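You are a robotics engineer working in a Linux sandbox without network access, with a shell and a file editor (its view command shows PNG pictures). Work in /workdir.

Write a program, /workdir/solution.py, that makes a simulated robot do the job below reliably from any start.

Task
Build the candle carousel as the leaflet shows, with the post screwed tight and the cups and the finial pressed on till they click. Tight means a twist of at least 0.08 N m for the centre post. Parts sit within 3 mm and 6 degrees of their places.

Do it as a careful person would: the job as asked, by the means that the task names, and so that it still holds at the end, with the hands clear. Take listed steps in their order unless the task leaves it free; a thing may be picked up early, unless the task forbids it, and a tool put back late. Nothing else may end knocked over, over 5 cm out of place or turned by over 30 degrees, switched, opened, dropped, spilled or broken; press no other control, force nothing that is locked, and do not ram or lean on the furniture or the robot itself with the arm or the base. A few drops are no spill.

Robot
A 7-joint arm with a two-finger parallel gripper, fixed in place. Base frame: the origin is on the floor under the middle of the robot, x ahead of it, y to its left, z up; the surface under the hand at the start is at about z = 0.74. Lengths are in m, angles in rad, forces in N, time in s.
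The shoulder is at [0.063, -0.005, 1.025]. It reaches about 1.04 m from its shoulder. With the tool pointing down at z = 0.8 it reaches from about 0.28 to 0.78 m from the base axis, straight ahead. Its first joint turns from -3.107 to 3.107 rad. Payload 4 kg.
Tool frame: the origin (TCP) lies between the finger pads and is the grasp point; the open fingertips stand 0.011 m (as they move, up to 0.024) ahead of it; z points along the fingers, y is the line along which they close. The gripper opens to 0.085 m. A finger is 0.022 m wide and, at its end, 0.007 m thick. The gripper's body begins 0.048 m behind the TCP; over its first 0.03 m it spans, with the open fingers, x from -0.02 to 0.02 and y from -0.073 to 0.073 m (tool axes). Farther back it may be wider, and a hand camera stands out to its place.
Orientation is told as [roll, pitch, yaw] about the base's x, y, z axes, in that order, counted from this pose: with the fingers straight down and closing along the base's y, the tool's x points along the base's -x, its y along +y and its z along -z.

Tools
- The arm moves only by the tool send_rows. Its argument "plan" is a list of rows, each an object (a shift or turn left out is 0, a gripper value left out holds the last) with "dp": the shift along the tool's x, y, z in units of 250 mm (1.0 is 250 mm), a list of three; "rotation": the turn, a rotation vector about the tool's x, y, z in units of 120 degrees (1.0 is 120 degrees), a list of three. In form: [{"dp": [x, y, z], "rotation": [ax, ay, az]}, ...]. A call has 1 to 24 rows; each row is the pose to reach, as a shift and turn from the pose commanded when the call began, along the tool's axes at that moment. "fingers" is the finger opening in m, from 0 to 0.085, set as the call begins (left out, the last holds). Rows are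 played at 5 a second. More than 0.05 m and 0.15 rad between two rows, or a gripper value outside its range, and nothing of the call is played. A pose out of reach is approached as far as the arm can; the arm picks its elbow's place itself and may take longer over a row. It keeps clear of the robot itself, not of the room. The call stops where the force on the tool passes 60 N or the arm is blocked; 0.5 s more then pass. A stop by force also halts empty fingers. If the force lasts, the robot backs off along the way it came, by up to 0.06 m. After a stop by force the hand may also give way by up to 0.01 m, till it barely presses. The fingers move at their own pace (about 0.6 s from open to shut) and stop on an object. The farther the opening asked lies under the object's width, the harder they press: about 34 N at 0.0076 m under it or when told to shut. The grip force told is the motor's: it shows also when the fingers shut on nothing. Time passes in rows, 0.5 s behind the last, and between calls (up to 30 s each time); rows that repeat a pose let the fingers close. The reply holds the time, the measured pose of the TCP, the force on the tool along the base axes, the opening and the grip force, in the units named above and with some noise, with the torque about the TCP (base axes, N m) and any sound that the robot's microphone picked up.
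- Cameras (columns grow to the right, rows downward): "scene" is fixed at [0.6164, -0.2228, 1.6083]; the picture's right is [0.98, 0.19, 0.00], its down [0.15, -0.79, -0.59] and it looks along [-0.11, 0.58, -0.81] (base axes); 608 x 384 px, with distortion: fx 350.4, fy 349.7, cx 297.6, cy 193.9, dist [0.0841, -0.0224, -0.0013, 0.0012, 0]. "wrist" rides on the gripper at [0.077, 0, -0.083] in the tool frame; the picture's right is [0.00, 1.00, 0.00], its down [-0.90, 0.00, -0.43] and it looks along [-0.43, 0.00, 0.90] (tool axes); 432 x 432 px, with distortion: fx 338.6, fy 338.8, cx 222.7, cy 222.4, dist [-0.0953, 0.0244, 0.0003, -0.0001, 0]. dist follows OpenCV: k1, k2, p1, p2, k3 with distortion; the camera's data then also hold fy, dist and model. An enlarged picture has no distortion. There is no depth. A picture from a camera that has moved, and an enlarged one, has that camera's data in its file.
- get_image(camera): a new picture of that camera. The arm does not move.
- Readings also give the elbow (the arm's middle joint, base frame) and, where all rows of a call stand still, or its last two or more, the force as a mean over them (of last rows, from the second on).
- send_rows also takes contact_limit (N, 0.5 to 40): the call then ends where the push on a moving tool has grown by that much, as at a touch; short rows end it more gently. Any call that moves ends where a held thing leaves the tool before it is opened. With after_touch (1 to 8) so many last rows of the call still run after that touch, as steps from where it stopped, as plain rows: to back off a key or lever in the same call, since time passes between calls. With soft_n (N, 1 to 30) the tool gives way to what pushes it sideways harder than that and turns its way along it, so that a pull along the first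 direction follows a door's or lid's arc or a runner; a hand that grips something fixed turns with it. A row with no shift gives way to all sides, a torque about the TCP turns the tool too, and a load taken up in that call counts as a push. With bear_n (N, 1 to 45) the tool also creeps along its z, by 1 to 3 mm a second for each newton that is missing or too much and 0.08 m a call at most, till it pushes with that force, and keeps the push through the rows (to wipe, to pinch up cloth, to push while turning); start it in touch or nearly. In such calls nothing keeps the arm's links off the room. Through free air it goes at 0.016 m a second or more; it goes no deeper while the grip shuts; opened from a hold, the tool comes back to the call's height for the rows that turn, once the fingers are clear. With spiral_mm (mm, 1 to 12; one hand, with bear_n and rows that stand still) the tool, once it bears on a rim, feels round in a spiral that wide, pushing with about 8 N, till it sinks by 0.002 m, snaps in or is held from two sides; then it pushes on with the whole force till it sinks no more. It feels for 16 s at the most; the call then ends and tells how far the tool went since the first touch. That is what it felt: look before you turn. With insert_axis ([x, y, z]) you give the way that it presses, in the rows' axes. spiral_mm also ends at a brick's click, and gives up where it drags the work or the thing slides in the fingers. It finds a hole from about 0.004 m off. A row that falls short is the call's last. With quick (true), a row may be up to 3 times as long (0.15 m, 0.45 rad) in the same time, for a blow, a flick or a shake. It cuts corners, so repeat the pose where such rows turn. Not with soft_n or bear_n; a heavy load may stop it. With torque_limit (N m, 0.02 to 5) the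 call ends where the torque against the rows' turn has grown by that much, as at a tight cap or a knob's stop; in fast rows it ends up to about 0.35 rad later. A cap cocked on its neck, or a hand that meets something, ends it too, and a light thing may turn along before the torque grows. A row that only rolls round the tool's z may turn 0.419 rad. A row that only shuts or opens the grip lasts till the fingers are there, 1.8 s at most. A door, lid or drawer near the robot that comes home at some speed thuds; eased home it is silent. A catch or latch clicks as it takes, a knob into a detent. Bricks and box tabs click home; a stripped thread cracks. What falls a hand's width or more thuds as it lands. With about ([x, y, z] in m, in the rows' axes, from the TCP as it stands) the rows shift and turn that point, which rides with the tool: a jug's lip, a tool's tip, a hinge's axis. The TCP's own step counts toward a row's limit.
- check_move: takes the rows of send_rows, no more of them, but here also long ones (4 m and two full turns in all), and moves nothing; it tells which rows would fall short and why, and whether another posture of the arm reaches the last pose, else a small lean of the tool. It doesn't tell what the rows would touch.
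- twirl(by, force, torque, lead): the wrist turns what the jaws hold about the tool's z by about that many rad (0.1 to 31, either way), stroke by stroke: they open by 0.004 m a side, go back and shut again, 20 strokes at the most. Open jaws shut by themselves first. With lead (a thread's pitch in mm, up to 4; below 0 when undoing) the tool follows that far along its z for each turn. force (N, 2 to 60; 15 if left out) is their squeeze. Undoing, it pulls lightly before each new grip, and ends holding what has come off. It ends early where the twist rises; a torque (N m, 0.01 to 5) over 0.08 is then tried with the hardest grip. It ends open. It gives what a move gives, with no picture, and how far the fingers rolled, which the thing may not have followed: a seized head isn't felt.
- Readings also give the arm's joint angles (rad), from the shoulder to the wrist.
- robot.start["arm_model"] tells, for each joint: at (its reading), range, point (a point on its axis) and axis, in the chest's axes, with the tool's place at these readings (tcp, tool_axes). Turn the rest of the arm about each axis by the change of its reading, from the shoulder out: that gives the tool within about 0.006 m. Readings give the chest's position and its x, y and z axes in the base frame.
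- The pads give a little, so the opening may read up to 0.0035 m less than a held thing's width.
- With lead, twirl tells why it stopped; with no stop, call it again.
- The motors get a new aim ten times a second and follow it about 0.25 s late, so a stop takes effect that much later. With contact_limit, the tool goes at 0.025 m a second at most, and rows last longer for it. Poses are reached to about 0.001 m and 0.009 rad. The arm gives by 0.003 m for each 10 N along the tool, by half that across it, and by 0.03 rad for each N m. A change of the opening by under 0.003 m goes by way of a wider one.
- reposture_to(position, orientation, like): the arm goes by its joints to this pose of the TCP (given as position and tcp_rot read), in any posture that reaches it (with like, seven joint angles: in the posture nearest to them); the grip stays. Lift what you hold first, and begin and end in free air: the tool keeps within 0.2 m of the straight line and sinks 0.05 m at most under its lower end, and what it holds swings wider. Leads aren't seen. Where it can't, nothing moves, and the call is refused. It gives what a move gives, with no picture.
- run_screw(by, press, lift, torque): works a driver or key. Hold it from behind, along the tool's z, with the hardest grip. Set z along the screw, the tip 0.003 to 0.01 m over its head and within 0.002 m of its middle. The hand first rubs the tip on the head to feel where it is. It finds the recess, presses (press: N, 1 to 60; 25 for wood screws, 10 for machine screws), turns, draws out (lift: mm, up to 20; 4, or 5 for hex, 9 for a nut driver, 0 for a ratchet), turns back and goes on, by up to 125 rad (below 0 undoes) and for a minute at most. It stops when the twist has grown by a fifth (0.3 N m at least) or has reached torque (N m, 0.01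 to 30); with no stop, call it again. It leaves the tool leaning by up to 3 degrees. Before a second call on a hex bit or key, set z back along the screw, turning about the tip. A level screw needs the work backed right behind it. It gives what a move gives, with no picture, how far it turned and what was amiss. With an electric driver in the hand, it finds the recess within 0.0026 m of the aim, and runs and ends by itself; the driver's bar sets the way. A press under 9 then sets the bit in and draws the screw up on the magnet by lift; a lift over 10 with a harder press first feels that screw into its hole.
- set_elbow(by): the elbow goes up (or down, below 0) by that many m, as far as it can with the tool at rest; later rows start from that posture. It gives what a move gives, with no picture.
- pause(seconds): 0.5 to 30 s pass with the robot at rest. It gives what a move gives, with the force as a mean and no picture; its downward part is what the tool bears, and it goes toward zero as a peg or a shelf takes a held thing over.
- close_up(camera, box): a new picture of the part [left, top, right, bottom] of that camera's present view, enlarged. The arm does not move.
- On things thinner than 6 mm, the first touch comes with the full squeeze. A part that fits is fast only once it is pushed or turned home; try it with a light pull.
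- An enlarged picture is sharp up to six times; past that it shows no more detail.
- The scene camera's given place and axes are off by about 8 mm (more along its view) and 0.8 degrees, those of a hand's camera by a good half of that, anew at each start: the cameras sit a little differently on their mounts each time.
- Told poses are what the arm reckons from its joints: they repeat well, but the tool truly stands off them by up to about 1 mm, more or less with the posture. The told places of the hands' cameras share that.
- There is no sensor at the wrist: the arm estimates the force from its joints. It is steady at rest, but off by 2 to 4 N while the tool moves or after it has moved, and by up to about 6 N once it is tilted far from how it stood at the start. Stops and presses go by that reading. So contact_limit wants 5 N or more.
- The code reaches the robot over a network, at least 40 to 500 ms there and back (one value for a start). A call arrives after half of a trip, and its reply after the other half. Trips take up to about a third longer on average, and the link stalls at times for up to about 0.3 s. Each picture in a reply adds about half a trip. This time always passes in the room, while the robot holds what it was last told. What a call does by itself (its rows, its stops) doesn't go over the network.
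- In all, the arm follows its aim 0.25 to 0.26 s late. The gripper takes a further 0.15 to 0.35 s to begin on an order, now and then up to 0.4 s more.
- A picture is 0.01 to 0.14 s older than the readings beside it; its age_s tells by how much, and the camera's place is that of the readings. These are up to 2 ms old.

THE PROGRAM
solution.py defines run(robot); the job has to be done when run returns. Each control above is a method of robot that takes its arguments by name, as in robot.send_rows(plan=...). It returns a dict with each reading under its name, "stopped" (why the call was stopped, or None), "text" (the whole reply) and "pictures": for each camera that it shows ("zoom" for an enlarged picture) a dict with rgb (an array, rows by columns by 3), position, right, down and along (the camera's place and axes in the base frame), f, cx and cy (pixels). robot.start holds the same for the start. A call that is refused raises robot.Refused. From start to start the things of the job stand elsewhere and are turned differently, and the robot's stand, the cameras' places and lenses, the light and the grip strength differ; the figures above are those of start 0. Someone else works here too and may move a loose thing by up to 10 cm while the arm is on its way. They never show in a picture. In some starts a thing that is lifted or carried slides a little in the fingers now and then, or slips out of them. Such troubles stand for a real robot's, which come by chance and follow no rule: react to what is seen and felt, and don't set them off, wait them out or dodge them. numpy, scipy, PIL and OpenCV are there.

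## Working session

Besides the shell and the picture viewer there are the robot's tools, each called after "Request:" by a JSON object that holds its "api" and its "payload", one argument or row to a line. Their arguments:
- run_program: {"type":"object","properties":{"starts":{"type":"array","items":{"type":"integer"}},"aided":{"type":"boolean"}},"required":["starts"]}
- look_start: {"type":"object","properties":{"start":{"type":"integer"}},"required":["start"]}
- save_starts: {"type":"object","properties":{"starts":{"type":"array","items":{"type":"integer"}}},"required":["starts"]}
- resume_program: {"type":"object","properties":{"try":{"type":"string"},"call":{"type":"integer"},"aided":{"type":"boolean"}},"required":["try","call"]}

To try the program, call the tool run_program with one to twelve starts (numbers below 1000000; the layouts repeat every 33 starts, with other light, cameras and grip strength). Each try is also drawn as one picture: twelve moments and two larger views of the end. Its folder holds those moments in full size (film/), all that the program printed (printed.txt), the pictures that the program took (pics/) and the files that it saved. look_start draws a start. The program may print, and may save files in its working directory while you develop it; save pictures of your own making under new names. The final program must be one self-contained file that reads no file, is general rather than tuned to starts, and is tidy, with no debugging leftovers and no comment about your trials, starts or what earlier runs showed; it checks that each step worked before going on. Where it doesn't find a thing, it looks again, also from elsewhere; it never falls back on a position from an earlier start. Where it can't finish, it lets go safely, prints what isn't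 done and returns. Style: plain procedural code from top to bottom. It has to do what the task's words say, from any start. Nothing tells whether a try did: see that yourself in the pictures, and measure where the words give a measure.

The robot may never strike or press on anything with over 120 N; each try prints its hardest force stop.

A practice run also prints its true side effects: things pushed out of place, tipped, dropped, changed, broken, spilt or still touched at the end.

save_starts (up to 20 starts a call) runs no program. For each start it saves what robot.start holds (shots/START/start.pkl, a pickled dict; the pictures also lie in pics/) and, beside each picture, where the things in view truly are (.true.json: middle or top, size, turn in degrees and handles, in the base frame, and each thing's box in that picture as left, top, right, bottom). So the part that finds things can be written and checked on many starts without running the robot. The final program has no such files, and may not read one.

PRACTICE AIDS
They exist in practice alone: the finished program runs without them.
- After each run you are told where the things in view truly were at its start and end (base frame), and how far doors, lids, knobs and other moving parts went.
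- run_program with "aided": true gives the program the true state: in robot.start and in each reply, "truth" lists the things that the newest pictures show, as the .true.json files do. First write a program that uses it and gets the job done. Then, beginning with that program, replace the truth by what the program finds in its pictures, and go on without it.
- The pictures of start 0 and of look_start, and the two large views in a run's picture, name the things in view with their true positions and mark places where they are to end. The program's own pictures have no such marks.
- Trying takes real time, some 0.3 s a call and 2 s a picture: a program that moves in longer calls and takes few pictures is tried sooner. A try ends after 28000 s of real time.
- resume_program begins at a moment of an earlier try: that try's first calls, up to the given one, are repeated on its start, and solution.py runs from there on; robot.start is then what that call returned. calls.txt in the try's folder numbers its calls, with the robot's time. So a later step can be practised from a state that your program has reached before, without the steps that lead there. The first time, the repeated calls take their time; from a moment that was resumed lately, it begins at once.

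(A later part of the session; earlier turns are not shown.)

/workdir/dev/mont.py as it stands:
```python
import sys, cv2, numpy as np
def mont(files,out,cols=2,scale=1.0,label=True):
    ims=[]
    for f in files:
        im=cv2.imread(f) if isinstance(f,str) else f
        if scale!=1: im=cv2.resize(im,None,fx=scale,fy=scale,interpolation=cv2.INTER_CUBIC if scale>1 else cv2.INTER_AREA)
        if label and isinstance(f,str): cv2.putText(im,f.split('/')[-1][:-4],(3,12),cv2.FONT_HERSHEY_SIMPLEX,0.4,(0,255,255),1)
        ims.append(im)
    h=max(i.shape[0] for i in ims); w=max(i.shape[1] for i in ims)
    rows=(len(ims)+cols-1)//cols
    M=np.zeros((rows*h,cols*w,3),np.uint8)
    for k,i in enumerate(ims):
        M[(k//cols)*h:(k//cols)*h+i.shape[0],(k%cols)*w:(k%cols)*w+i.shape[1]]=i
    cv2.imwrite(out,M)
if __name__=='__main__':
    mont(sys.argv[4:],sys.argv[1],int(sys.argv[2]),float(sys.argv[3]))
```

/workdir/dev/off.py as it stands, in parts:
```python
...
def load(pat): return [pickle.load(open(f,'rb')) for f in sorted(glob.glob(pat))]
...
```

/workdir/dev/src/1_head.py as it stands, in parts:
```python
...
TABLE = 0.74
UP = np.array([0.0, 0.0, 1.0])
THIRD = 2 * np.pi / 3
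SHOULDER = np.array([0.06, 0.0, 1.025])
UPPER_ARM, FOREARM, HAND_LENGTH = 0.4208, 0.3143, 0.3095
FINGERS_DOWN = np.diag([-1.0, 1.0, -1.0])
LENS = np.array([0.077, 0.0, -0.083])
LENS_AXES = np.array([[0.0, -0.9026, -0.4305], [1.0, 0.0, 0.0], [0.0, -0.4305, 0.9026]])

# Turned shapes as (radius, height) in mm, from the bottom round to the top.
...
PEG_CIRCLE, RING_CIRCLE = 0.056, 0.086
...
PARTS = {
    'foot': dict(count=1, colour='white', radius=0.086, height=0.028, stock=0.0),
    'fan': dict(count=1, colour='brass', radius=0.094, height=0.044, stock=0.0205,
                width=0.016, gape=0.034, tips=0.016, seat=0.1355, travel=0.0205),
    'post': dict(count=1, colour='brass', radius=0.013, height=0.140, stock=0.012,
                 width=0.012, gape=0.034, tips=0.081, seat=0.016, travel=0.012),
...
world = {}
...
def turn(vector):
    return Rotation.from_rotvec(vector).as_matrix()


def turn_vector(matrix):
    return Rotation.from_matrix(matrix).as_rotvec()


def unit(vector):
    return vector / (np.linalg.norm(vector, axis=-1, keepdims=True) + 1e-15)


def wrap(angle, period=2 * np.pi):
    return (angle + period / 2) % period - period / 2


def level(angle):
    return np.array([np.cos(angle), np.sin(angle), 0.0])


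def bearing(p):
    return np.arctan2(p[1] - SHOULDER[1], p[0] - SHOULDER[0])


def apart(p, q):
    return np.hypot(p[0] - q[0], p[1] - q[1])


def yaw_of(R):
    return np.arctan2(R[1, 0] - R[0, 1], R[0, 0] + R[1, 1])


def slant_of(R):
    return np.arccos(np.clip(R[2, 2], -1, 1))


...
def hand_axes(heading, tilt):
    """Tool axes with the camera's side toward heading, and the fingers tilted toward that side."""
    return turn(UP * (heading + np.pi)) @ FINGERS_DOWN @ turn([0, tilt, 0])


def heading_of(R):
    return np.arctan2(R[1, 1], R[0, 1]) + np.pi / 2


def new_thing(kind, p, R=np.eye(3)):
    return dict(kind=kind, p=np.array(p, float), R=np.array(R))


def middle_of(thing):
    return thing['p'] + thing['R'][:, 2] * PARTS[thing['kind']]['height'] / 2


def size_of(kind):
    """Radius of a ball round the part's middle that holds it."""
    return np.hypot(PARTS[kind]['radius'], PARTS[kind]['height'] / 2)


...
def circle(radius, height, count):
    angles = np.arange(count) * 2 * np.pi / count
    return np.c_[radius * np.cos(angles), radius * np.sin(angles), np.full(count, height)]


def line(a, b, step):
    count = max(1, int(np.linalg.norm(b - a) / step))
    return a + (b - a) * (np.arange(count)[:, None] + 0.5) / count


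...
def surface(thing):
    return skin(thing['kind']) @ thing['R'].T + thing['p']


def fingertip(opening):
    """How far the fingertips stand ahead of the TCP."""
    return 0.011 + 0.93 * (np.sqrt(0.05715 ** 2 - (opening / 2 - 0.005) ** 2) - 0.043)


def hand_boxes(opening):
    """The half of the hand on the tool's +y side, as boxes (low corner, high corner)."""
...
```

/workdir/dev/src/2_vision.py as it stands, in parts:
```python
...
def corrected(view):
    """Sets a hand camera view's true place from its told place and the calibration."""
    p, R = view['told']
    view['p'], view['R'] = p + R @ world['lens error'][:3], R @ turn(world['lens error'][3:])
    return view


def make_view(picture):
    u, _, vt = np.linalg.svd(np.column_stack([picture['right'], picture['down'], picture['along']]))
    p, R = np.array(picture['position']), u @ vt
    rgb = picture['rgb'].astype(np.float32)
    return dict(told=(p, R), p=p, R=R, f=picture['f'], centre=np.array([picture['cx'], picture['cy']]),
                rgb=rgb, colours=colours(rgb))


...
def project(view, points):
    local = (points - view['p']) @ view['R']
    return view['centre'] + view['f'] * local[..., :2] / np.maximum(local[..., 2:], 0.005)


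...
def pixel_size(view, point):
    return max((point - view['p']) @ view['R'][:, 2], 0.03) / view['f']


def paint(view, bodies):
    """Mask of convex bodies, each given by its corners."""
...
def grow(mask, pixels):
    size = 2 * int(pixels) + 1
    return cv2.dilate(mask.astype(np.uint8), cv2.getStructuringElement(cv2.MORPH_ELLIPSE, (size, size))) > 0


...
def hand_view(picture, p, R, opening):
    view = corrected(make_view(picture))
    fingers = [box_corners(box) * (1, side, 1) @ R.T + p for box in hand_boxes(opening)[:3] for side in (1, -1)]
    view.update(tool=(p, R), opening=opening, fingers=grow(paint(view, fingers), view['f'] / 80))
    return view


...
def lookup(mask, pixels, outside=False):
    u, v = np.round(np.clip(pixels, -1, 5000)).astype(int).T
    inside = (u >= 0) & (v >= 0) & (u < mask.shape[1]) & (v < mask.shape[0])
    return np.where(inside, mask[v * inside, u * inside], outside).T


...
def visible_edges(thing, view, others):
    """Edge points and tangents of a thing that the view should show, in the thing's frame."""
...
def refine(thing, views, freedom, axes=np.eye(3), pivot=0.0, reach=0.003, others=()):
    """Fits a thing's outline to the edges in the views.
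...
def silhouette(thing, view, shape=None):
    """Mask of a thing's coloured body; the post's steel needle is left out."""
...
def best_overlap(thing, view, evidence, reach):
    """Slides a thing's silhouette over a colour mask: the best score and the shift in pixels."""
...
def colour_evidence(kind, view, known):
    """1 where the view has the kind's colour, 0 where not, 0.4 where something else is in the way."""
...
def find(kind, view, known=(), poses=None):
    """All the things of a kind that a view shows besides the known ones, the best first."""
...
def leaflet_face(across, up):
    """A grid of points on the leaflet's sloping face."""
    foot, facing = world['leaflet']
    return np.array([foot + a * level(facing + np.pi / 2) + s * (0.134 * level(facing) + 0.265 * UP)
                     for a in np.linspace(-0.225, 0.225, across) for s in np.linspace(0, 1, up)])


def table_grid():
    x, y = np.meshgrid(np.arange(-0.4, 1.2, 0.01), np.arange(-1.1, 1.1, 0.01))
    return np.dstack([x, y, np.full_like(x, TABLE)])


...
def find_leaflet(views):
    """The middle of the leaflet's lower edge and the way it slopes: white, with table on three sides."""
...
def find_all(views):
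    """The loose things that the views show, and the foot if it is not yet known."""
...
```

```bash
cd /workdir; head -46 runs/009_start3/printed.txt; python3 -c "
import pickle
s=pickle.load(open('shots/3/start.pkl','rb'))
print(s.keys()); print(s['text']); print(s['arm_model'])"
```

```text
start cmd [0. 0. 0.] err [-0.1 -0.3  0.2] [-1.  4.  1.] [0.372, 0.609, -0.326, 1.189, 0.188, 1.374, 0.668] [0.  0.2 3.7]
ax1 cmd [0.  0.3 0. ] err [-0.3 -0.4  0.2] [-1.  4.  3.] [0.372, 0.609, -0.326, 1.19, 0.188, 1.374, 0.668] [-0.2 -0.6  3.5]
ax1 cmd [0.  0.6 0. ] err [0.3 0.4 0. ] [-1.  4.  3.] [0.374, 0.611, -0.326, 1.189, 0.188, 1.375, 0.667] [-1.  -0.9  3.4]
ax1 cmd [0.  0.9 0. ] err [ 0.3 -0.   0. ] [-1.  4.  1.] [0.374, 0.611, -0.326, 1.189, 0.188, 1.375, 0.667] [-1.  -1.2  3.3]
ax1 cmd [0.  1.2 0. ] err [ 0.2 -0.4  0. ] [-1.  4.  1.] [0.374, 0.611, -0.326, 1.189, 0.188, 1.375, 0.667] [-1.  -1.2  2.9]
ax1 cmd [0.  1.5 0. ] err [ 0.2 -0.7  0. ] [-1.  4.  1.] [0.374, 0.611, -0.326, 1.189, 0.188, 1.375, 0.667] [-1.1 -1.1  2.9]
ax1 cmd [0.  1.8 0. ] err [-0.2  0.6  0. ] [-1.  4.  3.] [0.375, 0.611, -0.326, 1.189, 0.188, 1.375, 0.663] [-1.1 -1.9  3.4]
ax1 cmd [0.  1.5 0. ] err [-0.1  0.8  0.1] [-1.  4.  3.] [0.375, 0.611, -0.326, 1.189, 0.188, 1.375, 0.663] [-1.1 -1.6  3. ]
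ax1 cmd [0.  1.2 0. ] err [ 0.2 -0.4  0.1] [-1.  4.  1.] [0.374, 0.611, -0.326, 1.189, 0.188, 1.375, 0.667] [-0.8 -0.2  2.9]
ax1 cmd [0.  0.9 0. ] err [0.2 0.  0.1] [-1.  4.  3.] [0.374, 0.611, -0.326, 1.189, 0.188, 1.375, 0.667] [-0.9 -0.6  3.2]
ax1 cmd [0.  0.6 0. ] err [0.2 0.3 0.1] [-1.  4.  1.] [0.374, 0.611, -0.326, 1.189, 0.188, 1.375, 0.667] [-0.8 -0.8  3.3]
ax1 cmd [0.  0.3 0. ] err [0.2 0.6 0.1] [-1.  4.  1.] [0.374, 0.611, -0.326, 1.189, 0.188, 1.375, 0.667] [-1.1 -0.5  3.5]
ax1 cmd [0. 0. 0.] err [-0.6  0.   0.1] [-1.  4.  1.] [0.37, 0.609, -0.326, 1.19, 0.188, 1.374, 0.668] [-1.3 -0.2  3. ]
ax1 cmd [-0.  -0.3  0. ] err [-0.5  0.4  0.1] [-1.  4.  1.] [0.372, 0.609, -0.326, 1.19, 0.188, 1.374, 0.668] [-1.1 -0.5  2.9]
ax1 cmd [-0.  -0.6  0. ] err [-0.5  0.7  0.1] [-1.  4.  1.] [0.372, 0.609, -0.326, 1.19, 0.188, 1.374, 0.668] [-1.4 -0.7  2.7]
ax1 cmd [-0.  -0.9  0. ] err [0.5 0.2 0. ] [-1.  4.  1.] [0.37, 0.611, -0.326, 1.187, 0.188, 1.375, 0.668] [-1.7 -0.3  2.6]
ax1 cmd [-0.  -1.2  0. ] err [ 0.2 -0.1  0.3] [-1.  4.  1.] [0.368, 0.611, -0.326, 1.189, 0.188, 1.375, 0.67] [-1.2 -0.3  2.2]
ax1 cmd [-0.  -0.9  0. ] err [ 0.1 -0.2  0.3] [-1.  4.  1.] [0.368, 0.611, -0.326, 1.189, 0.188, 1.375, 0.67] [-1.5 -0.3  2.2]
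ax1 cmd [-0.  -0.6  0. ] err [0.5 0.1 0.1] [-1.  4.  3.] [0.372, 0.611, -0.326, 1.187, 0.188, 1.375, 0.668] [-1.7 -0.7  2.1]
ax1 cmd [-0.  -0.3  0. ] err [ 0.5 -0.4  0.1] [-1.  4.  1.] [0.37, 0.611, -0.326, 1.187, 0.188, 1.375, 0.668] [-1.5 -0.6  2. ]
ax1 cmd [0. 0. 0.] err [-0.5  0.2  0.2] [-1.  4.  3.] [0.372, 0.609, -0.326, 1.19, 0.188, 1.374, 0.668] [-1.4  0.   1.9]
ax0 cmd [0.3 0.  0. ] err [-0.7  0.   0.1] [-1.  4.  1.] [0.372, 0.609, -0.326, 1.19, 0.188, 1.374, 0.668] [-1.4 -0.1  1.9]
ax0 cmd [0.6 0.  0. ] err [-0.2 -0.7  0.3] [-1.  4.  1.] [0.37, 0.613, -0.326, 1.187, 0.188, 1.375, 0.668] [-1.8  0.4  1.5]
ax0 cmd [0.9 0.  0. ] err [0.1 0.3 0. ] [-1.  4.  3.] [0.374, 0.613, -0.326, 1.183, 0.19, 1.377, 0.667] [-2.1 -0.1  1.2]
ax0 cmd [1.2 0.  0. ] err [-0.2  0.2 -0.1] [-1.  4.  1.] [0.374, 0.613, -0.326, 1.185, 0.19, 1.377, 0.667] [-2.   0.   1.2]
ax0 cmd [1.5 0.  0. ] err [-0.5  0.2  0. ] [-1.  4.  1.] [0.374, 0.613, -0.326, 1.185, 0.19, 1.377, 0.667] [-2.1 -0.   1.1]
ax0 cmd [1.8 0.  0. ] err [-0.1 -0.1  0. ] [-1.  4.  1.] [0.372, 0.616, -0.326, 1.18, 0.19, 1.379, 0.668] [-2.5  0.1  1. ]
ax0 cmd [1.5 0.  0. ] err [ 0.2 -0.   0.1] [-1.  4.  1.] [0.372, 0.614, -0.326, 1.18, 0.19, 1.379, 0.668] [-2.3 -0.3  1.2]
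ax0 cmd [1.2 0.  0. ] err [-0.2  0.5  0. ] [-1.  4.  3.] [0.374, 0.613, -0.326, 1.185, 0.19, 1.377, 0.667] [-1.4 -0.6  1.3]
ax0 cmd [0.9 0.  0. ] err [0.2 0.4 0. ] [-1.  4.  1.] [0.374, 0.613, -0.326, 1.185, 0.19, 1.377, 0.667] [-1.5 -0.4  1.5]
ax0 cmd [0.6 0.  0. ] err [0.5 0.4 0. ] [-1.  4.  3.] [0.374, 0.613, -0.326, 1.185, 0.19, 1.377, 0.667] [-1.5 -0.4  1.5]
ax0 cmd [0.3 0.  0. ] err [ 0.1 -0.6  0.2] [-1.  4.  1.] [0.37, 0.611, -0.326, 1.187, 0.188, 1.375, 0.668] [-0.8  0.2  0.8]
ax0 cmd [0. 0. 0.] err [-0.4  0.1  0.2] [-1.  4.  3.] [0.372, 0.609, -0.326, 1.19, 0.188, 1.374, 0.668] [-0.5 -0.9  0.6]
ax0 cmd [-0.3 -0.   0. ] err [-0.1  0.1  0.2] [-1.  4.  1.] [0.372, 0.609, -0.326, 1.19, 0.188, 1.374, 0.668] [-0.3 -0.6  0.6]
ax0 cmd [-0.6 -0.   0. ] err [0.2 0.  0.2] [-1.  4.  1.] [0.372, 0.609, -0.326, 1.19, 0.188, 1.374, 0.668] [-0.1 -0.7  0.7]
ax0 cmd [-0.9 -0.   0. ] err [0.5 0.  0.2] [-1.  4.  1.] [0.372, 0.609, -0.326, 1.19, 0.188, 1.374, 0.668] [-0.  -0.6  0.8]
ax0 cmd [-1.2 -0.   0. ] err [-0.   0.3 -0.1] [-0.  6.  3.] [0.37, 0.607, -0.326, 1.194, 0.188, 1.374, 0.668] [ 0.7 -0.8  0.8]
ax0 cmd [-0.9 -0.   0. ] err [-0.3  0.3 -0.2] [-1.  4.  3.] [0.37, 0.607, -0.326, 1.194, 0.188, 1.372, 0.668] [-0.2 -0.7  1.3]
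ax0 cmd [-0.6 -0.   0. ] err [-0.6  0.3 -0.1] [-1.  4.  1.] [0.37, 0.607, -0.326, 1.194, 0.188, 1.372, 0.668] [-0.3 -0.5  1.4]
ax0 cmd [-0.3 -0.   0. ] err [-0.  -0.5 -0.1] [-1.  4.  1.] [0.37, 0.609, -0.326, 1.19, 0.188, 1.374, 0.668] [-0.2 -0.2  1.1]
ax0 cmd [0. 0. 0.] err [-0.3 -0.4 -0.1] [-1.  4.  1.] [0.37, 0.609, -0.326, 1.19, 0.188, 1.374, 0.668] [-0.4 -0.6  1. ]
z cmd [ 0.  0. -3.] err [-0.2 -0.2 -0.4] [-1.  4.  1.] [0.37, 0.613, -0.326, 1.197, 0.19, 1.365, 0.667] [-0.  -0.8  2.1]
z cmd [ 0.  0. -6.] err [-0.  -0.2  0.3] [-1.  4.  1.] [0.37, 0.614, -0.326, 1.203, 0.19, 1.358, 0.667] [ 0.1 -1.1  2.3]
z cmd [ 0.  0. -9.] err [ 0.3 -0.2 -0.6] [-1.  4.  1.] [0.37, 0.616, -0.326, 1.21, 0.19, 1.349, 0.665] [ 0.4 -1.8  2.1]
z cmd [  0.   0. -12.] err [-0.2 -0.3 -0.4] [-1.  4.  1.] [0.37, 0.618, -0.325, 1.216, 0.192, 1.34, 0.665] [-0.3 -0.7  1.7]
z cmd [  0.   0. -15.] err [-0.4 -0.2 -0.5] [-0.  6.  1.] [0.37, 0.621, -0.325, 1.222, 0.192, 1.333, 0.663] [-0.7 -0.4  2. ]
dict_keys(['stopped', 'text', 'clock', 'position', 'tcp_rot', 'ft_force', 'wrist_torque', 'width', 'grasp_force', 'joint angles', 'elbow', 'chest position', 'chest axes', 'pictures', 'arm_model'])
clock: 0.0
position: [0.5298, -0.1107, 1.0124]
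tcp_rot: [0.0, 0.0, -0.002]
ft_force: [0.0, 0.0, 0.0]
wrist_torque: [0.0, 0.0, 0.0]
width: 0.0851
grasp_force: 0.1
joint angles: [0.229, 0.503, 0.75, 1.419, -0.342, 1.353, -2.609]
elbow: [0.2632, 0.0399, 1.3921]
chest position: [-0.0, -0.0002, 1.0249]
chest axes: [[1.0, -0.0002, 0.0], [0.0002, 1.0, 0.0], [0.0, 0.0, 1.0]]
{'at': [0.22794, 0.50196, 0.75014, 1.41878, -0.34278, 1.35333, -2.60962], 'range': [[-3.05433, 3.05433], [-2.19911, 2.19911], [-3.05433, 3.05433], [0.03491, 2.53073], [-3.05433, 3.05433], [-2.04204, 2.04204], [-3.05433, 3.05433]], 'point': [[0.06, 0.0, -0.1284], [0.0612, -0.0052, 0.0], [0.1613, 0.0114, 0.1844], [0.2625, 0.0397, 0.3668], [0.4404, -0.0584, 0.3198], [0.5296, -0.1109, 0.297], [0.5298, -0.1107, 0.1296]], 'axis': [[0.0, 0.0, 1.0], [-0.226, 0.9741, 0.0], [-0.4687, -0.1087, -0.8766], [0.4168, 0.8478, -0.328], [-0.8409, 0.4966, 0.2151], [0.5086, 0.861, 0.0003], [-0.0007, 0.0001, 1.0]], 'slides': [False, False, False, False, False, False, False], 'tcp': [0.5299, -0.1107, -0.0125], 'tool_axes': [[-1.0, 0.0015, -0.0007], [0.0015, 1.0, -0.0001], [0.0007, -0.0001, -1.0]]}
```

```bash
cd /workdir; cat > dev/src/3_motion.py <<'EOF'
# ---------------------------------------------------------------- moving

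class Mishap(Exception):
    """A step went wrong and has to be tried anew."""


def note(reading):
    """Takes in a reply. The commanded pose is not told, so it is tracked from the measured one."""
    p = np.array(reading['position'])
    R = Rotation.from_euler('xyz', reading['tcp_rot']).as_matrix() @ FINGERS_DOWN
    aim, axes = world.get('aim', (p, R))
    shift, twist = p - aim, turn_vector(R @ axes.T)
    shift *= np.where(np.abs(shift) > 0.0012, 1, 0.25)
    twist *= 1 if np.linalg.norm(twist) > 0.014 else 0.25
    world.update(reading=reading, p=p, R=R, aim=(aim + shift, turn(twist) @ axes))
    dev_reading(reading)  #D
    return reading


def play(poses, **options):
    """Sends poses as rows; notices when a held part is gone."""
    for first in range(0, len(poses), 24):
        rows = poses[first:first + 24]
        start, axes = world['aim']
        plan = [{'dp': ((p - start) @ axes / 0.25).tolist(), 'rotation': (turn_vector(axes.T @ R) / THIRD).tolist()}
                for p, R in rows]
        reading = world['robot'].send_rows(plan=plan, **options)
        world['aim'] = rows[-1]
        note(reading)
        if world['held'] and reading['width'] < 0.002:
            lose_part()
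        if reading['stopped'] or np.linalg.norm(world['p'] - rows[-1][0]) > 0.004:
            break
    return reading


def lose_part():
    kind = world['held']['kind']
    world['held'] = None
    raise Mishap(f'the {kind} slipped out of the fingers')


def straight(p, R, step):
    start, axes = world['aim']
    twist = turn_vector(R @ axes.T)
    count = int(max(np.linalg.norm(p - start) / step, np.linalg.norm(twist) / 0.13)) + 1
    return [(start + (p - start) * s, turn(twist * s) @ axes) for s in np.arange(1, count + 1) / count]


def move(p, R, step=0.03, **options):
    return play(straight(p, R, step), **options)


def shift(by, step=0.02, **options):
    p, R = world['aim']
    return move(p + by, R, max(step, np.linalg.norm(by) / 23), **options)


def set_fingers(opening):
    return play([world['aim']], fingers=opening)['width']


def centre_over(target, point=np.zeros(3)):
    """Brings a point that rides with the tool over a target, as well as the arm's steps allow."""
    for _ in range(3):
        error = (target - world['p'] - world['R'] @ point) * (1, 1, 0)
        if np.abs(error).max() < 0.00062:
            break
        shift(0.75 * error)
    dev_log('  centred', (target - world['p'] - world['R'] @ point)[:2] * 1e3)  #D


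def wrist_of(p, R):
    return p - HAND_LENGTH * R[:, 2]


def wrist_roll(p, R):
    """The last joint's angle for a tool pose with the elbow up; infinite if the arm cannot take it."""
    wrist = wrist_of(p, R)
    span = np.linalg.norm(wrist - SHOULDER)
    if not 0.27 < span < REACH:
        return np.inf
    bend = np.arccos((span ** 2 + FOREARM ** 2 - UPPER_ARM ** 2) / (2 * span * FOREARM))
    forearm = turn(bend * level(bearing(wrist) + np.pi / 2)) @ unit(wrist - SHOULDER)
    if not 0.25 < np.arccos(forearm @ R[:, 2]) < 1.9:
        return np.inf
    hinge = np.cross(forearm, R[:, 2])
    return np.arctan2(hinge @ R[:, 0], -hinge @ R[:, 1])


def leaned(p, R, pivot):
    """The pose, leaned toward the robot about a pivot as far as the arm's reach demands."""
    step = turn(-0.01 * level(bearing(p) + np.pi / 2))
    for _ in range(110):
        if np.linalg.norm(wrist_of(p, R) - SHOULDER) < REACH:
            break
        p, R = pivot + step @ (p - pivot), step @ R
    return p, R


def carried(held, p, R):
    """A part, given in the tool's frame, as it stands in the room."""
    return dict(held, p=p + R @ held['p'], R=R @ held['R'])


def in_hand(thing, p, R):
    return dict(thing, p=(thing['p'] - p) @ R, R=R.T @ thing['R'])


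def all_but(thing):
    return [other for other in world['built'] + world['loose'] if other is not thing]


def obstacles(without=None):
    """Points on everything that is known to stand on the table."""
    points = [surface(thing) for thing in all_but(without)] + [np.zeros((0, 3))]
    return np.vstack(points + ([leaflet_face(40, 26)] if world['leaflet'] else []))


def clutter(height):
    """Points over the table cells that show something unknown."""
    return table_grid()[world['cover'] == 2] + height * UP


def box_distance(points, boxes):
    outside = np.maximum(np.maximum(boxes[:, None, 0] - points, points - boxes[:, None, 1]), 0)
    return np.sqrt((outside ** 2).sum(2).min(initial=1.0))


def clearance(p, R, opening, points, held=None):
    """The least distance of some points from the hand and the part in it."""
    local = (points - p) @ R
    local[:, 1] = np.abs(local[:, 1])
    local = local[(np.abs(local - (0.02, 0, -0.16)) < (0.12, 0.11, 0.22)).all(1)]
    radial = np.c_[np.hypot(local[:, 0], local[:, 1]), local[:, 2]]
    room = min(box_distance(local, hand_boxes(opening)), box_distance(radial, WRIST_DRUMS))
    if held:
        part, size = carried(held, p, R), PARTS[held['kind']]
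        local = (points - part['p']) @ part['R']
        radial = np.c_[np.hypot(local[:, 0], local[:, 1]), local[:, 2]]
        room = min(room, box_distance(radial, np.array([[(0, 0), (size['radius'], size['height'])]])))
    return room


def thinned(poses):
    """As few of the poses, after the first, as the limits of a row allow."""
    rows = [poses[0]]
    for pose, (p, R) in zip(poses[1:], poses[2:]):
        if np.linalg.norm(p - rows[-1][0]) > 0.044 or np.trace(R @ rows[-1][1].T) < 1 + 2 * np.cos(0.135):
            rows.append(pose)
    return rows[1:] + poses[-1:]


def arc(p, R):
    """Poses from here round the robot to a goal, turning the way that keeps the last joint in range."""
    start, axes = world['aim']
    rolls = world['reading']['joint angles'][6], np.nan_to_num(wrist_roll(p, R), posinf=0)
    first, last = [bearing(at) + roll + wrap(heading_of(pose) - bearing(at) - roll)
                   for at, pose, roll in zip((start, p), (axes, R), rolls)]
    rest = turn_vector(axes.T @ turn(UP * (first - last)) @ R)
    ends = np.array([(apart(at, SHOULDER), bearing(at), at[2]) for at in (start, p)])
    count = 2 + int(np.linalg.norm(p - start) / 0.008 + (abs(last - first) + np.linalg.norm(rest)) / 0.025)
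    return [(SHOULDER * (1, 1, 0) + radius * level(angle) + z * UP, turn(UP * (last - first) * s) @ axes @ turn(rest * s))
            for s, (radius, angle, z) in zip(np.linspace(0, 1, count), np.linspace(*ends, count))]


def travel(p, R, **options):
    """Goes to a pose by the lowest way that keeps clear of everything."""
    way = arc(p, R)
    points = np.vstack([obstacles(), clutter(0.035)])
    opening = max(world['reading']['width'], options.get('fingers', 0))
    for floor in min(way[0][0][2], p[2]) + np.arange(0, 0.4, 0.02):
        over = [(at + max(floor - at[2], 0) * UP, axes) for at, axes in way]
        rows = thinned([leaned(at, axes, at) for at, axes in over])
        if all(clearance(*pose, opening, points, world['held']) > 0.022 for pose in over[:1] + rows):
            break
    up, down = [thinned([leaned(at, a[1], at) for at in np.linspace(a[0], b[0], 40)]) if a[0][2] != b[0][2] else []
                for a, b in ((way[0], over[0]), (over[-1], way[-1]))]
    reading = play(up + rows + down, **options)
    if reading['stopped'] or np.linalg.norm(world['p'] - p) > 0.02:
        raise Mishap('the arm did not get where it was sent')


def viewpoint(point, heading, tilt, distance):
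    """A tool pose from which the hand camera sees a point clear of the fingers."""
    R = hand_axes(heading, tilt)
    p = point - R @ (LENS + distance * unit(LENS_AXES @ (0, -0.15, 1)))
    points = obstacles()
    while clearance(*leaned(p, R, point), WIDE_OPEN, points) < 0.025:
        p = p + 0.02 * unit(p + R @ LENS - point)
    return leaned(p, R, point)


EOF
cat > dev/src/4_survey.py <<'EOF'
# ---------------------------------------------------------------- surveying

def built(kind):
    return [thing for thing in world['built'] if thing['kind'] == kind]


def held_part():
    return [carried(world['held'], world['p'], world['R'])] if world['held'] else []


def note_cover(views):
    """Marks each table cell in view as bare (1) or as covered by something unknown (2)."""
    grid = table_grid()
    seen, bare = False, False
    for view in views:
        blocked = view['fingers'].copy()
        for thing in all_but(None):
            blocked |= grow(silhouette(thing, view, thing['kind']), 0.006 / pixel_size(view, thing['p']) + 1)
        if world['leaflet']:
            blocked |= paint(view, [leaflet_face(2, 2)]) > 0
        seen |= lookup(~blocked, project(view, grid))
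        bare |= lookup(view['colours']['table'] & ~blocked, project(view, grid))
    world['cover'][seen] = np.where(bare, 1, 2)[seen]


def table_bearings():
    """The range of bearings in which the scene camera shows table within reach."""
    grid = table_grid().reshape(-1, 3)
    view = make_view(world['robot'].start['pictures']['scene'])
    grid = grid[lookup(view['colours']['table'], project(view, grid)) & (np.abs(apart(grid.T, SHOULDER) - 0.6) < 0.2)]
    return np.percentile(bearing(grid.T), (14, 86)) if len(grid) > 500 else (-0.7, 1.3)


def missing():
    things = all_but(None) + held_part()
    return [kind for kind, part in PARTS.items() if sum(thing['kind'] == kind for thing in things) < part['count']]


def survey():
    """Looks over the table, from more places as long as a part is missing."""
    low, high = table_bearings()
    for radius, height, tilt, wider, count in ((0.5, 0.41, 0.55, 0, 3), (0.4, 0.36, 0.3, 0.3, 4), (0.58, 0.36, 0.65, 0.15, 5)):
        angles = np.linspace(low - wider, high + wider, count)
        views = []
        for angle in angles[::1 if bearing(world['p']) < angles.mean() else -1]:
            travel(SHOULDER * (1, 1, 0) + radius * level(angle) + (TABLE + height) * UP, hand_axes(angle, tilt),
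                   fingers=WIDE_OPEN)
            views.append(look())
        world['leaflet'] = find_leaflet(views) or world['leaflet']
        world['loose'] = find_all(views)
        note_cover(views)
        dev_survey(views, low, high)  #D
        if not missing():
            break
    world['built'] += [thing for thing in world['loose'] if thing['kind'] == 'foot']
    world['loose'] = [thing for thing in world['loose'] if thing['kind'] != 'foot']


def solve_lens(views, fits):
    """Sets the camera's error so that all views agree on the foot; gives the foot and the worst misfit."""
    sights = [in_hand(fit, view['p'], view['R']) for fit, view in zip(fits, views)]
    arm_error = np.diag([0.00025] * 3 + [0.002] * 3) ** 2
    weights = [np.linalg.inv(np.linalg.cholesky(fit['spread'] + arm_error)) for fit in fits]

    def misfits(x):
        world['lens error'] = x[:6]
        rows = [x[:6] / ([0.005] * 3 + [0.01] * 3), [(x[8] - TABLE) / 0.0005]]
        for view, sight, weight in zip(map(corrected, views), sights, weights):
            seen = carried(sight, view['p'], view['R'])
            twist = np.cross(UP, seen['R'][:, 2]) + UP * wrap(yaw_of(seen['R']) - x[9], THIRD)
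            rows.append(weight @ np.r_[seen['p'] - x[6:9], twist])
        return np.concatenate(rows)

    x = least_squares(misfits, np.r_[world['lens error'], fits[-1]['p'], yaw_of(fits[-1]['R'])], x_scale=0.001).x
    return new_thing('foot', x[6:9], turn(UP * x[9])), np.abs(misfits(x)).max()


def calibrate():
    """Looks at the foot from all sides to learn how the hand camera sits on its mount."""
    foot = built('foot')[0]
    side = np.sign(world['reading']['joint angles'][6] + 1e-6)
    views, fits = [], []
    for roll, tilt, distance in ((0, 0.6, 0.3), (1.1, -0.1, 0.22), (2.3, 0.1, 0.32), (-0.3, -0.15, 0.2),
                                 (-1.2, 0.1, 0.32), (-2.3, 0, 0.21)):
        travel(*viewpoint(foot['p'], bearing(foot['p']) + side * roll, tilt, distance), fingers=WIDE_OPEN)
        view = look(middle_of(foot), 0.105)
        found = find('foot', view)
        if not found or apart(found[0]['p'], foot['p']) > 0.035:
            raise Mishap('the foot is not where it was')
        views.append(view)
        fits.append(found[0])
    for _ in range(2):
        fits = [refine(fit, [view], [0.01] * 3 + [0.03, 0.03, 0.1], others=world['loose']) for fit, view in zip(fits, views)]
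        dev_show('cal', views, fits)  #D
        fit, misfit = solve_lens(views, fits)
        fits = [fit] * len(views)
        dev_log('lens', world['lens error'] * 1e3, 'misfit', misfit, dev_thing(fit))  #D
    if misfit > 8:
        world['lens error'] = np.zeros(6)
        raise Mishap('the views of the foot disagree')
    foot.update(fit)


EOF
cat > dev/src/5_build.py <<'EOF'
# ---------------------------------------------------------------- picking up

def seat_of(kind, slot):
    """A part as it is to sit on what has been built so far."""
    foot = built('foot')[0]
    p, R = foot['p'], turn(UP * (yaw_of(foot['R']) + THIRD / 2))
    if kind == 'cup':
        p = p + foot['R'] @ level(slot * THIRD) * PEG_CIRCLE
    elif kind == 'tealight':
        p = built('cup')[slot]['p']
    elif kind in ('finial', 'drop'):
        fan = built('fan')[0]
        p = fan['p'] + fan['R'] @ (0.042 * UP if kind == 'finial' else RING_CIRCLE * level(slot * THIRD) + 0.01 * UP)
    return new_thing(kind, (p[0], p[1], foot['p'][2] + PARTS[kind]['seat']), R)


def rating(p, R, opening, points, rise):
    """How good a pose is to come down to: room for the hand, and a wrist far from its stops."""
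    roll = max(abs(wrist_roll(p + height * UP, R)) for height in (0, rise))
    if roll > 2.55:
        return -1.0
    room = min(clearance(p + height * UP, R, opening, points) for height in (0, rise / 2, rise))
    change = abs(wrap(heading_of(R) - heading_of(world['R'])))
    return min(room, 0.016) - 0.0005 * roll - 0.0007 * change


def grip_pose(thing, heading, tilt):
    """The tool pose that takes an upright part, its axis running across the pads from their low corner."""
    part, R = PARTS[thing['kind']], hand_axes(heading, tilt)
    aside = np.clip(-0.015 * tilt, -0.006, 0.006)
    height = part['tips'] + (0.011 - abs(aside)) * abs(np.sin(tilt))
    return thing['p'] + height * thing['R'][:, 2] - R @ (aside, 0, fingertip(part['width'])), R


def best_placing(held, slot):
    """The best tool pose that has a held part on its seat, as (rating, p, R)."""
    seat, part = seat_of(held['kind'], slot), PARTS[held['kind']]
    points = obstacles()
    distance = apart(points.T, seat['p'])
    points = points[(distance > part['width'] / 2 + 0.005) & (distance < 0.3)]
    count = 3 if held['kind'] == 'fan' else 24
    poses = [turn(UP * k * 2 * np.pi / count) @ seat['R'] @ held['R'].T for k in range(count)]
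    poses = [(seat['p'] - R @ held['p'], R) for R in poses]
    return max(((rating(p, R, part['gape'], points, part['travel'] + 0.02), p, R) for p, R in poses), key=lambda c: c[0])


def best_grip(thing, slot):
    """The best tool pose to take a part with, so that it can also be built in, as (rating, p, R)."""
    part = PARTS[thing['kind']]
    points = np.vstack([obstacles(thing)] + ([] if part['stock'] else [clutter(0.012), clutter(0.034)]))
    distance = apart(points.T, thing['p'])
    points = points[(distance > part['width'] / 2 + 0.012) & (distance < 0.3)]
    best = (-1.0, None, None)
    for tilt in (0, 0.15, 0.3, 0.45, 0.6, -0.2, 0.75):
        penalty = abs(tilt) * (0.04 if thing['kind'] == 'post' else 0.012)
        if best[0] > 0.012 - penalty:
            continue
        poses = [grip_pose(thing, heading_of(world['R']) + k * np.pi / 12, tilt) for k in range(24)]
        grips = sorted(((rating(p, R, part['gape'], points, 0.06), p, R) for p, R in poses), key=lambda c: -c[0])
        for merit, p, R in grips[:8 if thing['kind'] == 'fan' else 1]:
            merit = min(merit, best_placing(in_hand(thing, p, R), slot)[0]) - penalty
            if merit > best[0]:
                best = (merit, p, R)
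    return best


def close_on(thing):
    """Shuts the fingers on a part that stands between them, and measures how it sits in them."""
    part = PARTS[thing['kind']]
    width = set_fingers(part['width'] - 0.006 if thing['kind'] == 'tealight' else 0.0)
    if not -0.004 < width - part['width'] < 0.002:
        set_fingers(part['gape'])
        raise Mishap(f'the fingers missed the {thing["kind"]}')
    view = look(middle_of(thing), size_of(thing['kind']) + 0.006)
    sway = 0.02 if part['stock'] else 0.002
    fit = refine(thing, [view], [0.001, 0.001, 0.00005, sway, sway, 0.03], pivot=part['tips'], reach=0.002,
                 others=all_but(thing))
    dev_show('gripped', [view], [fit], thing)  #D
    world['loose'] = [other for other in world['loose'] if other is not thing]
    world['held'] = in_hand(fit if fit['match'] > 0.5 else thing, world['p'], world['R'])
    dev_log('  held', world['held']['p'] * 1e3, world['held']['R'][:, 2])  #D


def fetch(kind, slot):
    """Finds a part of the kind, takes it and lifts it."""
    part = PARTS[kind]
    choices = [(best_grip(thing, slot), thing) for thing in world['loose'] if thing['kind'] == kind]
    if not choices:
        raise Mishap(f'no {kind} is to be seen')
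    (merit, p, R), thing = max(choices, key=lambda choice: choice[0][0])
    if p is None:
        raise Mishap(f'the {kind} is out of reach')
    over = (part['height'] - part['tips'] + 0.008) * UP
    travel(p + over + 0.055 * UP, R, fingers=part['gape'])
    wide = look()
    found = [fit for fit in find(kind, wide, all_but(thing)) if apart(fit['p'], thing['p']) < 0.02]
    if not found:
        raise Mishap(f'the {kind} is not where it was')
    dev_show('wide', [wide], found[:1], thing)  #D
    thing.update(found[0])
    note_cover([wide])
    merit, p, R = best_grip(thing, slot)
    if p is None:
        raise Mishap(f'the {kind} is out of reach')
    dev_log('  grip', merit, 'roll', wrist_roll(p, R), 'tilt', np.arcsin(R[2, 0]))  #D
    if abs(wrap(heading_of(R) - heading_of(world['R']))) > 0.1:
        travel(p + over + 0.03 * UP, R)
    move(*leaned(p + over, R, p + over))
    near = look(middle_of(thing), size_of(kind) + 0.008)
    sway = 0.02 if part['stock'] else 0.002
    fit = refine(thing, [near], [0.003, 0.003, 0.0001, sway, sway, 0.05], others=all_but(thing))
    dev_show('near', [near], [fit], thing)  #D
    if fit['match'] < 0.45:
        raise Mishap(f'the {kind} is not where it was')
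    p = p + fit['p'] - thing['p'] + part['tips'] * (fit['R'][:, 2] - thing['R'][:, 2])
    thing.update(fit)
    move(p + over - 0.004 * UP, R)
    centre_over(p)
    if shift((p[2] - world['aim'][0][2]) * UP, 0.005, contact_limit=9)['stopped']:
        raise Mishap(f'the fingers met something beside the {kind}')
    close_on(thing)
    shift(0.04 * UP, 0.01 if part['stock'] else 0.02)


# ---------------------------------------------------------------- building in

def measure_held():
    """Looks how the part sits in the fingers now."""
    part = held_part()[0]
    view = look(middle_of(part), size_of(part['kind']) + 0.012)
    fit = refine(part, [view], [0.003, 0.0003, 0.003, 0.005, 0.08, 0.03], world['R'], PARTS[part['kind']]['tips'])
    dev_show('in hand', [view], [fit], part)  #D
    moved = np.linalg.norm((fit['p'] - part['p']) * (1, 1, 0.5)) > 0.0008 or slant_of(part['R'].T @ fit['R']) > 0.03
    if moved and fit['match'] > 0.5:
        world['held'] = in_hand(fit, world['p'], world['R'])
        dev_log('  SLID', world['held']['p'] * 1e3, world['held']['R'][:, 2])  #D


def fit_fan(view, fan, sway):
    return refine(fan, [view], [0.0005, 0.0005, 0.0002, sway, sway, 0.2], pivot=0.0205, reach=0.005,
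                  others=built('finial') + built('drop') + held_part())


def hang_drops():
    """Moves the finial and the hung drops along with the fan."""
    for kind in ('finial', 'drop'):
        for slot, thing in enumerate(built(kind)):
            thing.update(seat_of(kind, slot))


def measure_fan():
    """Looks how the fan has turned and tipped on its needle."""
    fan = built('fan')[0]
    view = look(fan['p'], 0.11)
    evidence = colour_evidence('fan', view, [])
    guesses = [dict(fan, R=turn(UP * (yaw_of(fan['R']) + yaw))) for yaw in np.radians(np.arange(-60, 60, 5))]
    guesses = sorted(guesses, key=lambda guess: -best_overlap(guess, view, evidence, 0)[0])[:3]
    fit = max((fit_fan(view, guess, 0.05) for guess in guesses), key=lambda fit: fit['match'])
    dev_show('fan', [view], [fit], fan)  #D
    if fit['match'] < 0.5:
        raise Mishap('the fan is not where it was')
    fan.update(fit)
    hang_drops()


def measure_seat(kind, slot):
    """Looks at the part that the held one is to sit on."""
    if kind in ('finial', 'drop'):
        measure_fan()
        return
    base = built('cup')[slot] if kind == 'tealight' else built('foot')[0]
    view = look(middle_of(base), size_of(base['kind']) + 0.015)
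    fit = refine(base, [view], [0.003, 0.003, 0.0001, 0.001, 0.001, 0.02], others=all_but(base) + held_part())
    dev_show('seat', [view], [fit], base)  #D
    if fit['match'] < 0.45:
        raise Mishap('the carousel is not where it was')
    base.update(fit)


def line_up(kind, slot):
    """Brings the held part just over its seat, and gives the seat."""
    rise = (PARTS[kind]['travel'] + 0.004) * UP
    _, p, R = best_placing(world['held'], slot)
    travel(p + rise + 0.036 * UP, R)
    measure_held()
    measure_seat(kind, slot)
    merit, p, R = best_placing(world['held'], slot)
    dev_log('  placing', merit, 'roll', wrist_roll(p, R), 'tilt', np.arcsin(R[2, 0]))  #D
    if merit < -0.5:
        raise Mishap(f'the {kind} cannot be built in as it is held')
    if abs(wrap(heading_of(R) - heading_of(world['R']))) > 0.1 or apart(p, world['p']) > 0.01:
        travel(p + rise + 0.025 * UP, R)
    move(p + rise, R, 0.015)
    seat = seat_of(kind, slot)
    centre_over(seat['p'], world['held']['p'])
    return seat


def gap_over(seat):
    return held_part()[0]['p'][2] - seat['p'][2]


def lower(seat, beyond, limit, step=0.002):
    """Lowers the held part toward a little beyond its seat, till the force rises by the limit."""
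    reading = shift(-(gap_over(seat) + beyond) * UP, step, contact_limit=limit)
    dev_log('  lowered: gap', gap_over(seat) * 1e3, 'off', (held_part()[0]['p'] - seat['p'])[:2] * 1e3, 'F', reading['ft_force'])  #D
    return reading


def feel_in(force):
    """Lets the arm feel round for the hole."""
    down = (-UP @ world['aim'][1]).tolist()
    return play([world['aim']] * 2, bear_n=force, spiral_mm=3, insert_axis=down)


def clicked(reading):
    return any(line.startswith('heard') and ('snap' in line or 'click' in line) for line in reading['text'].split('\n'))


def let_go():
    """Opens the fingers round the held part, and gives the part as it stood."""
    part = held_part()[0]
    world['held'] = None
    set_fingers(PARTS[part['kind']]['gape'])
    return part


def press_on(seat, search):
    """Presses a cup or the finial on till it clicks."""
    if clicked(lower(seat, 0.006, 18, 0.001)):
        return True
    if search and gap_over(seat) > 0.004:
        shift(0.008 * UP)
        return clicked(feel_in(25))
    return gap_over(seat) < 0.005 and clicked(lower(seat, 0.005, 14, 0.001))


def set_in(seat, search):
    """Lowers a tealight into its cup, or the fan onto the needle."""
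    lower(seat, 0.001, 6)
    if 0.002 < gap_over(seat) < PARTS[seat['kind']]['travel'] - 0.003:
        lower(seat, 0.001, 8)
    elif search and gap_over(seat) > 0.002:
        feel_in(9)
    return gap_over(seat) < 0.003


def hang_in(seat, slot):
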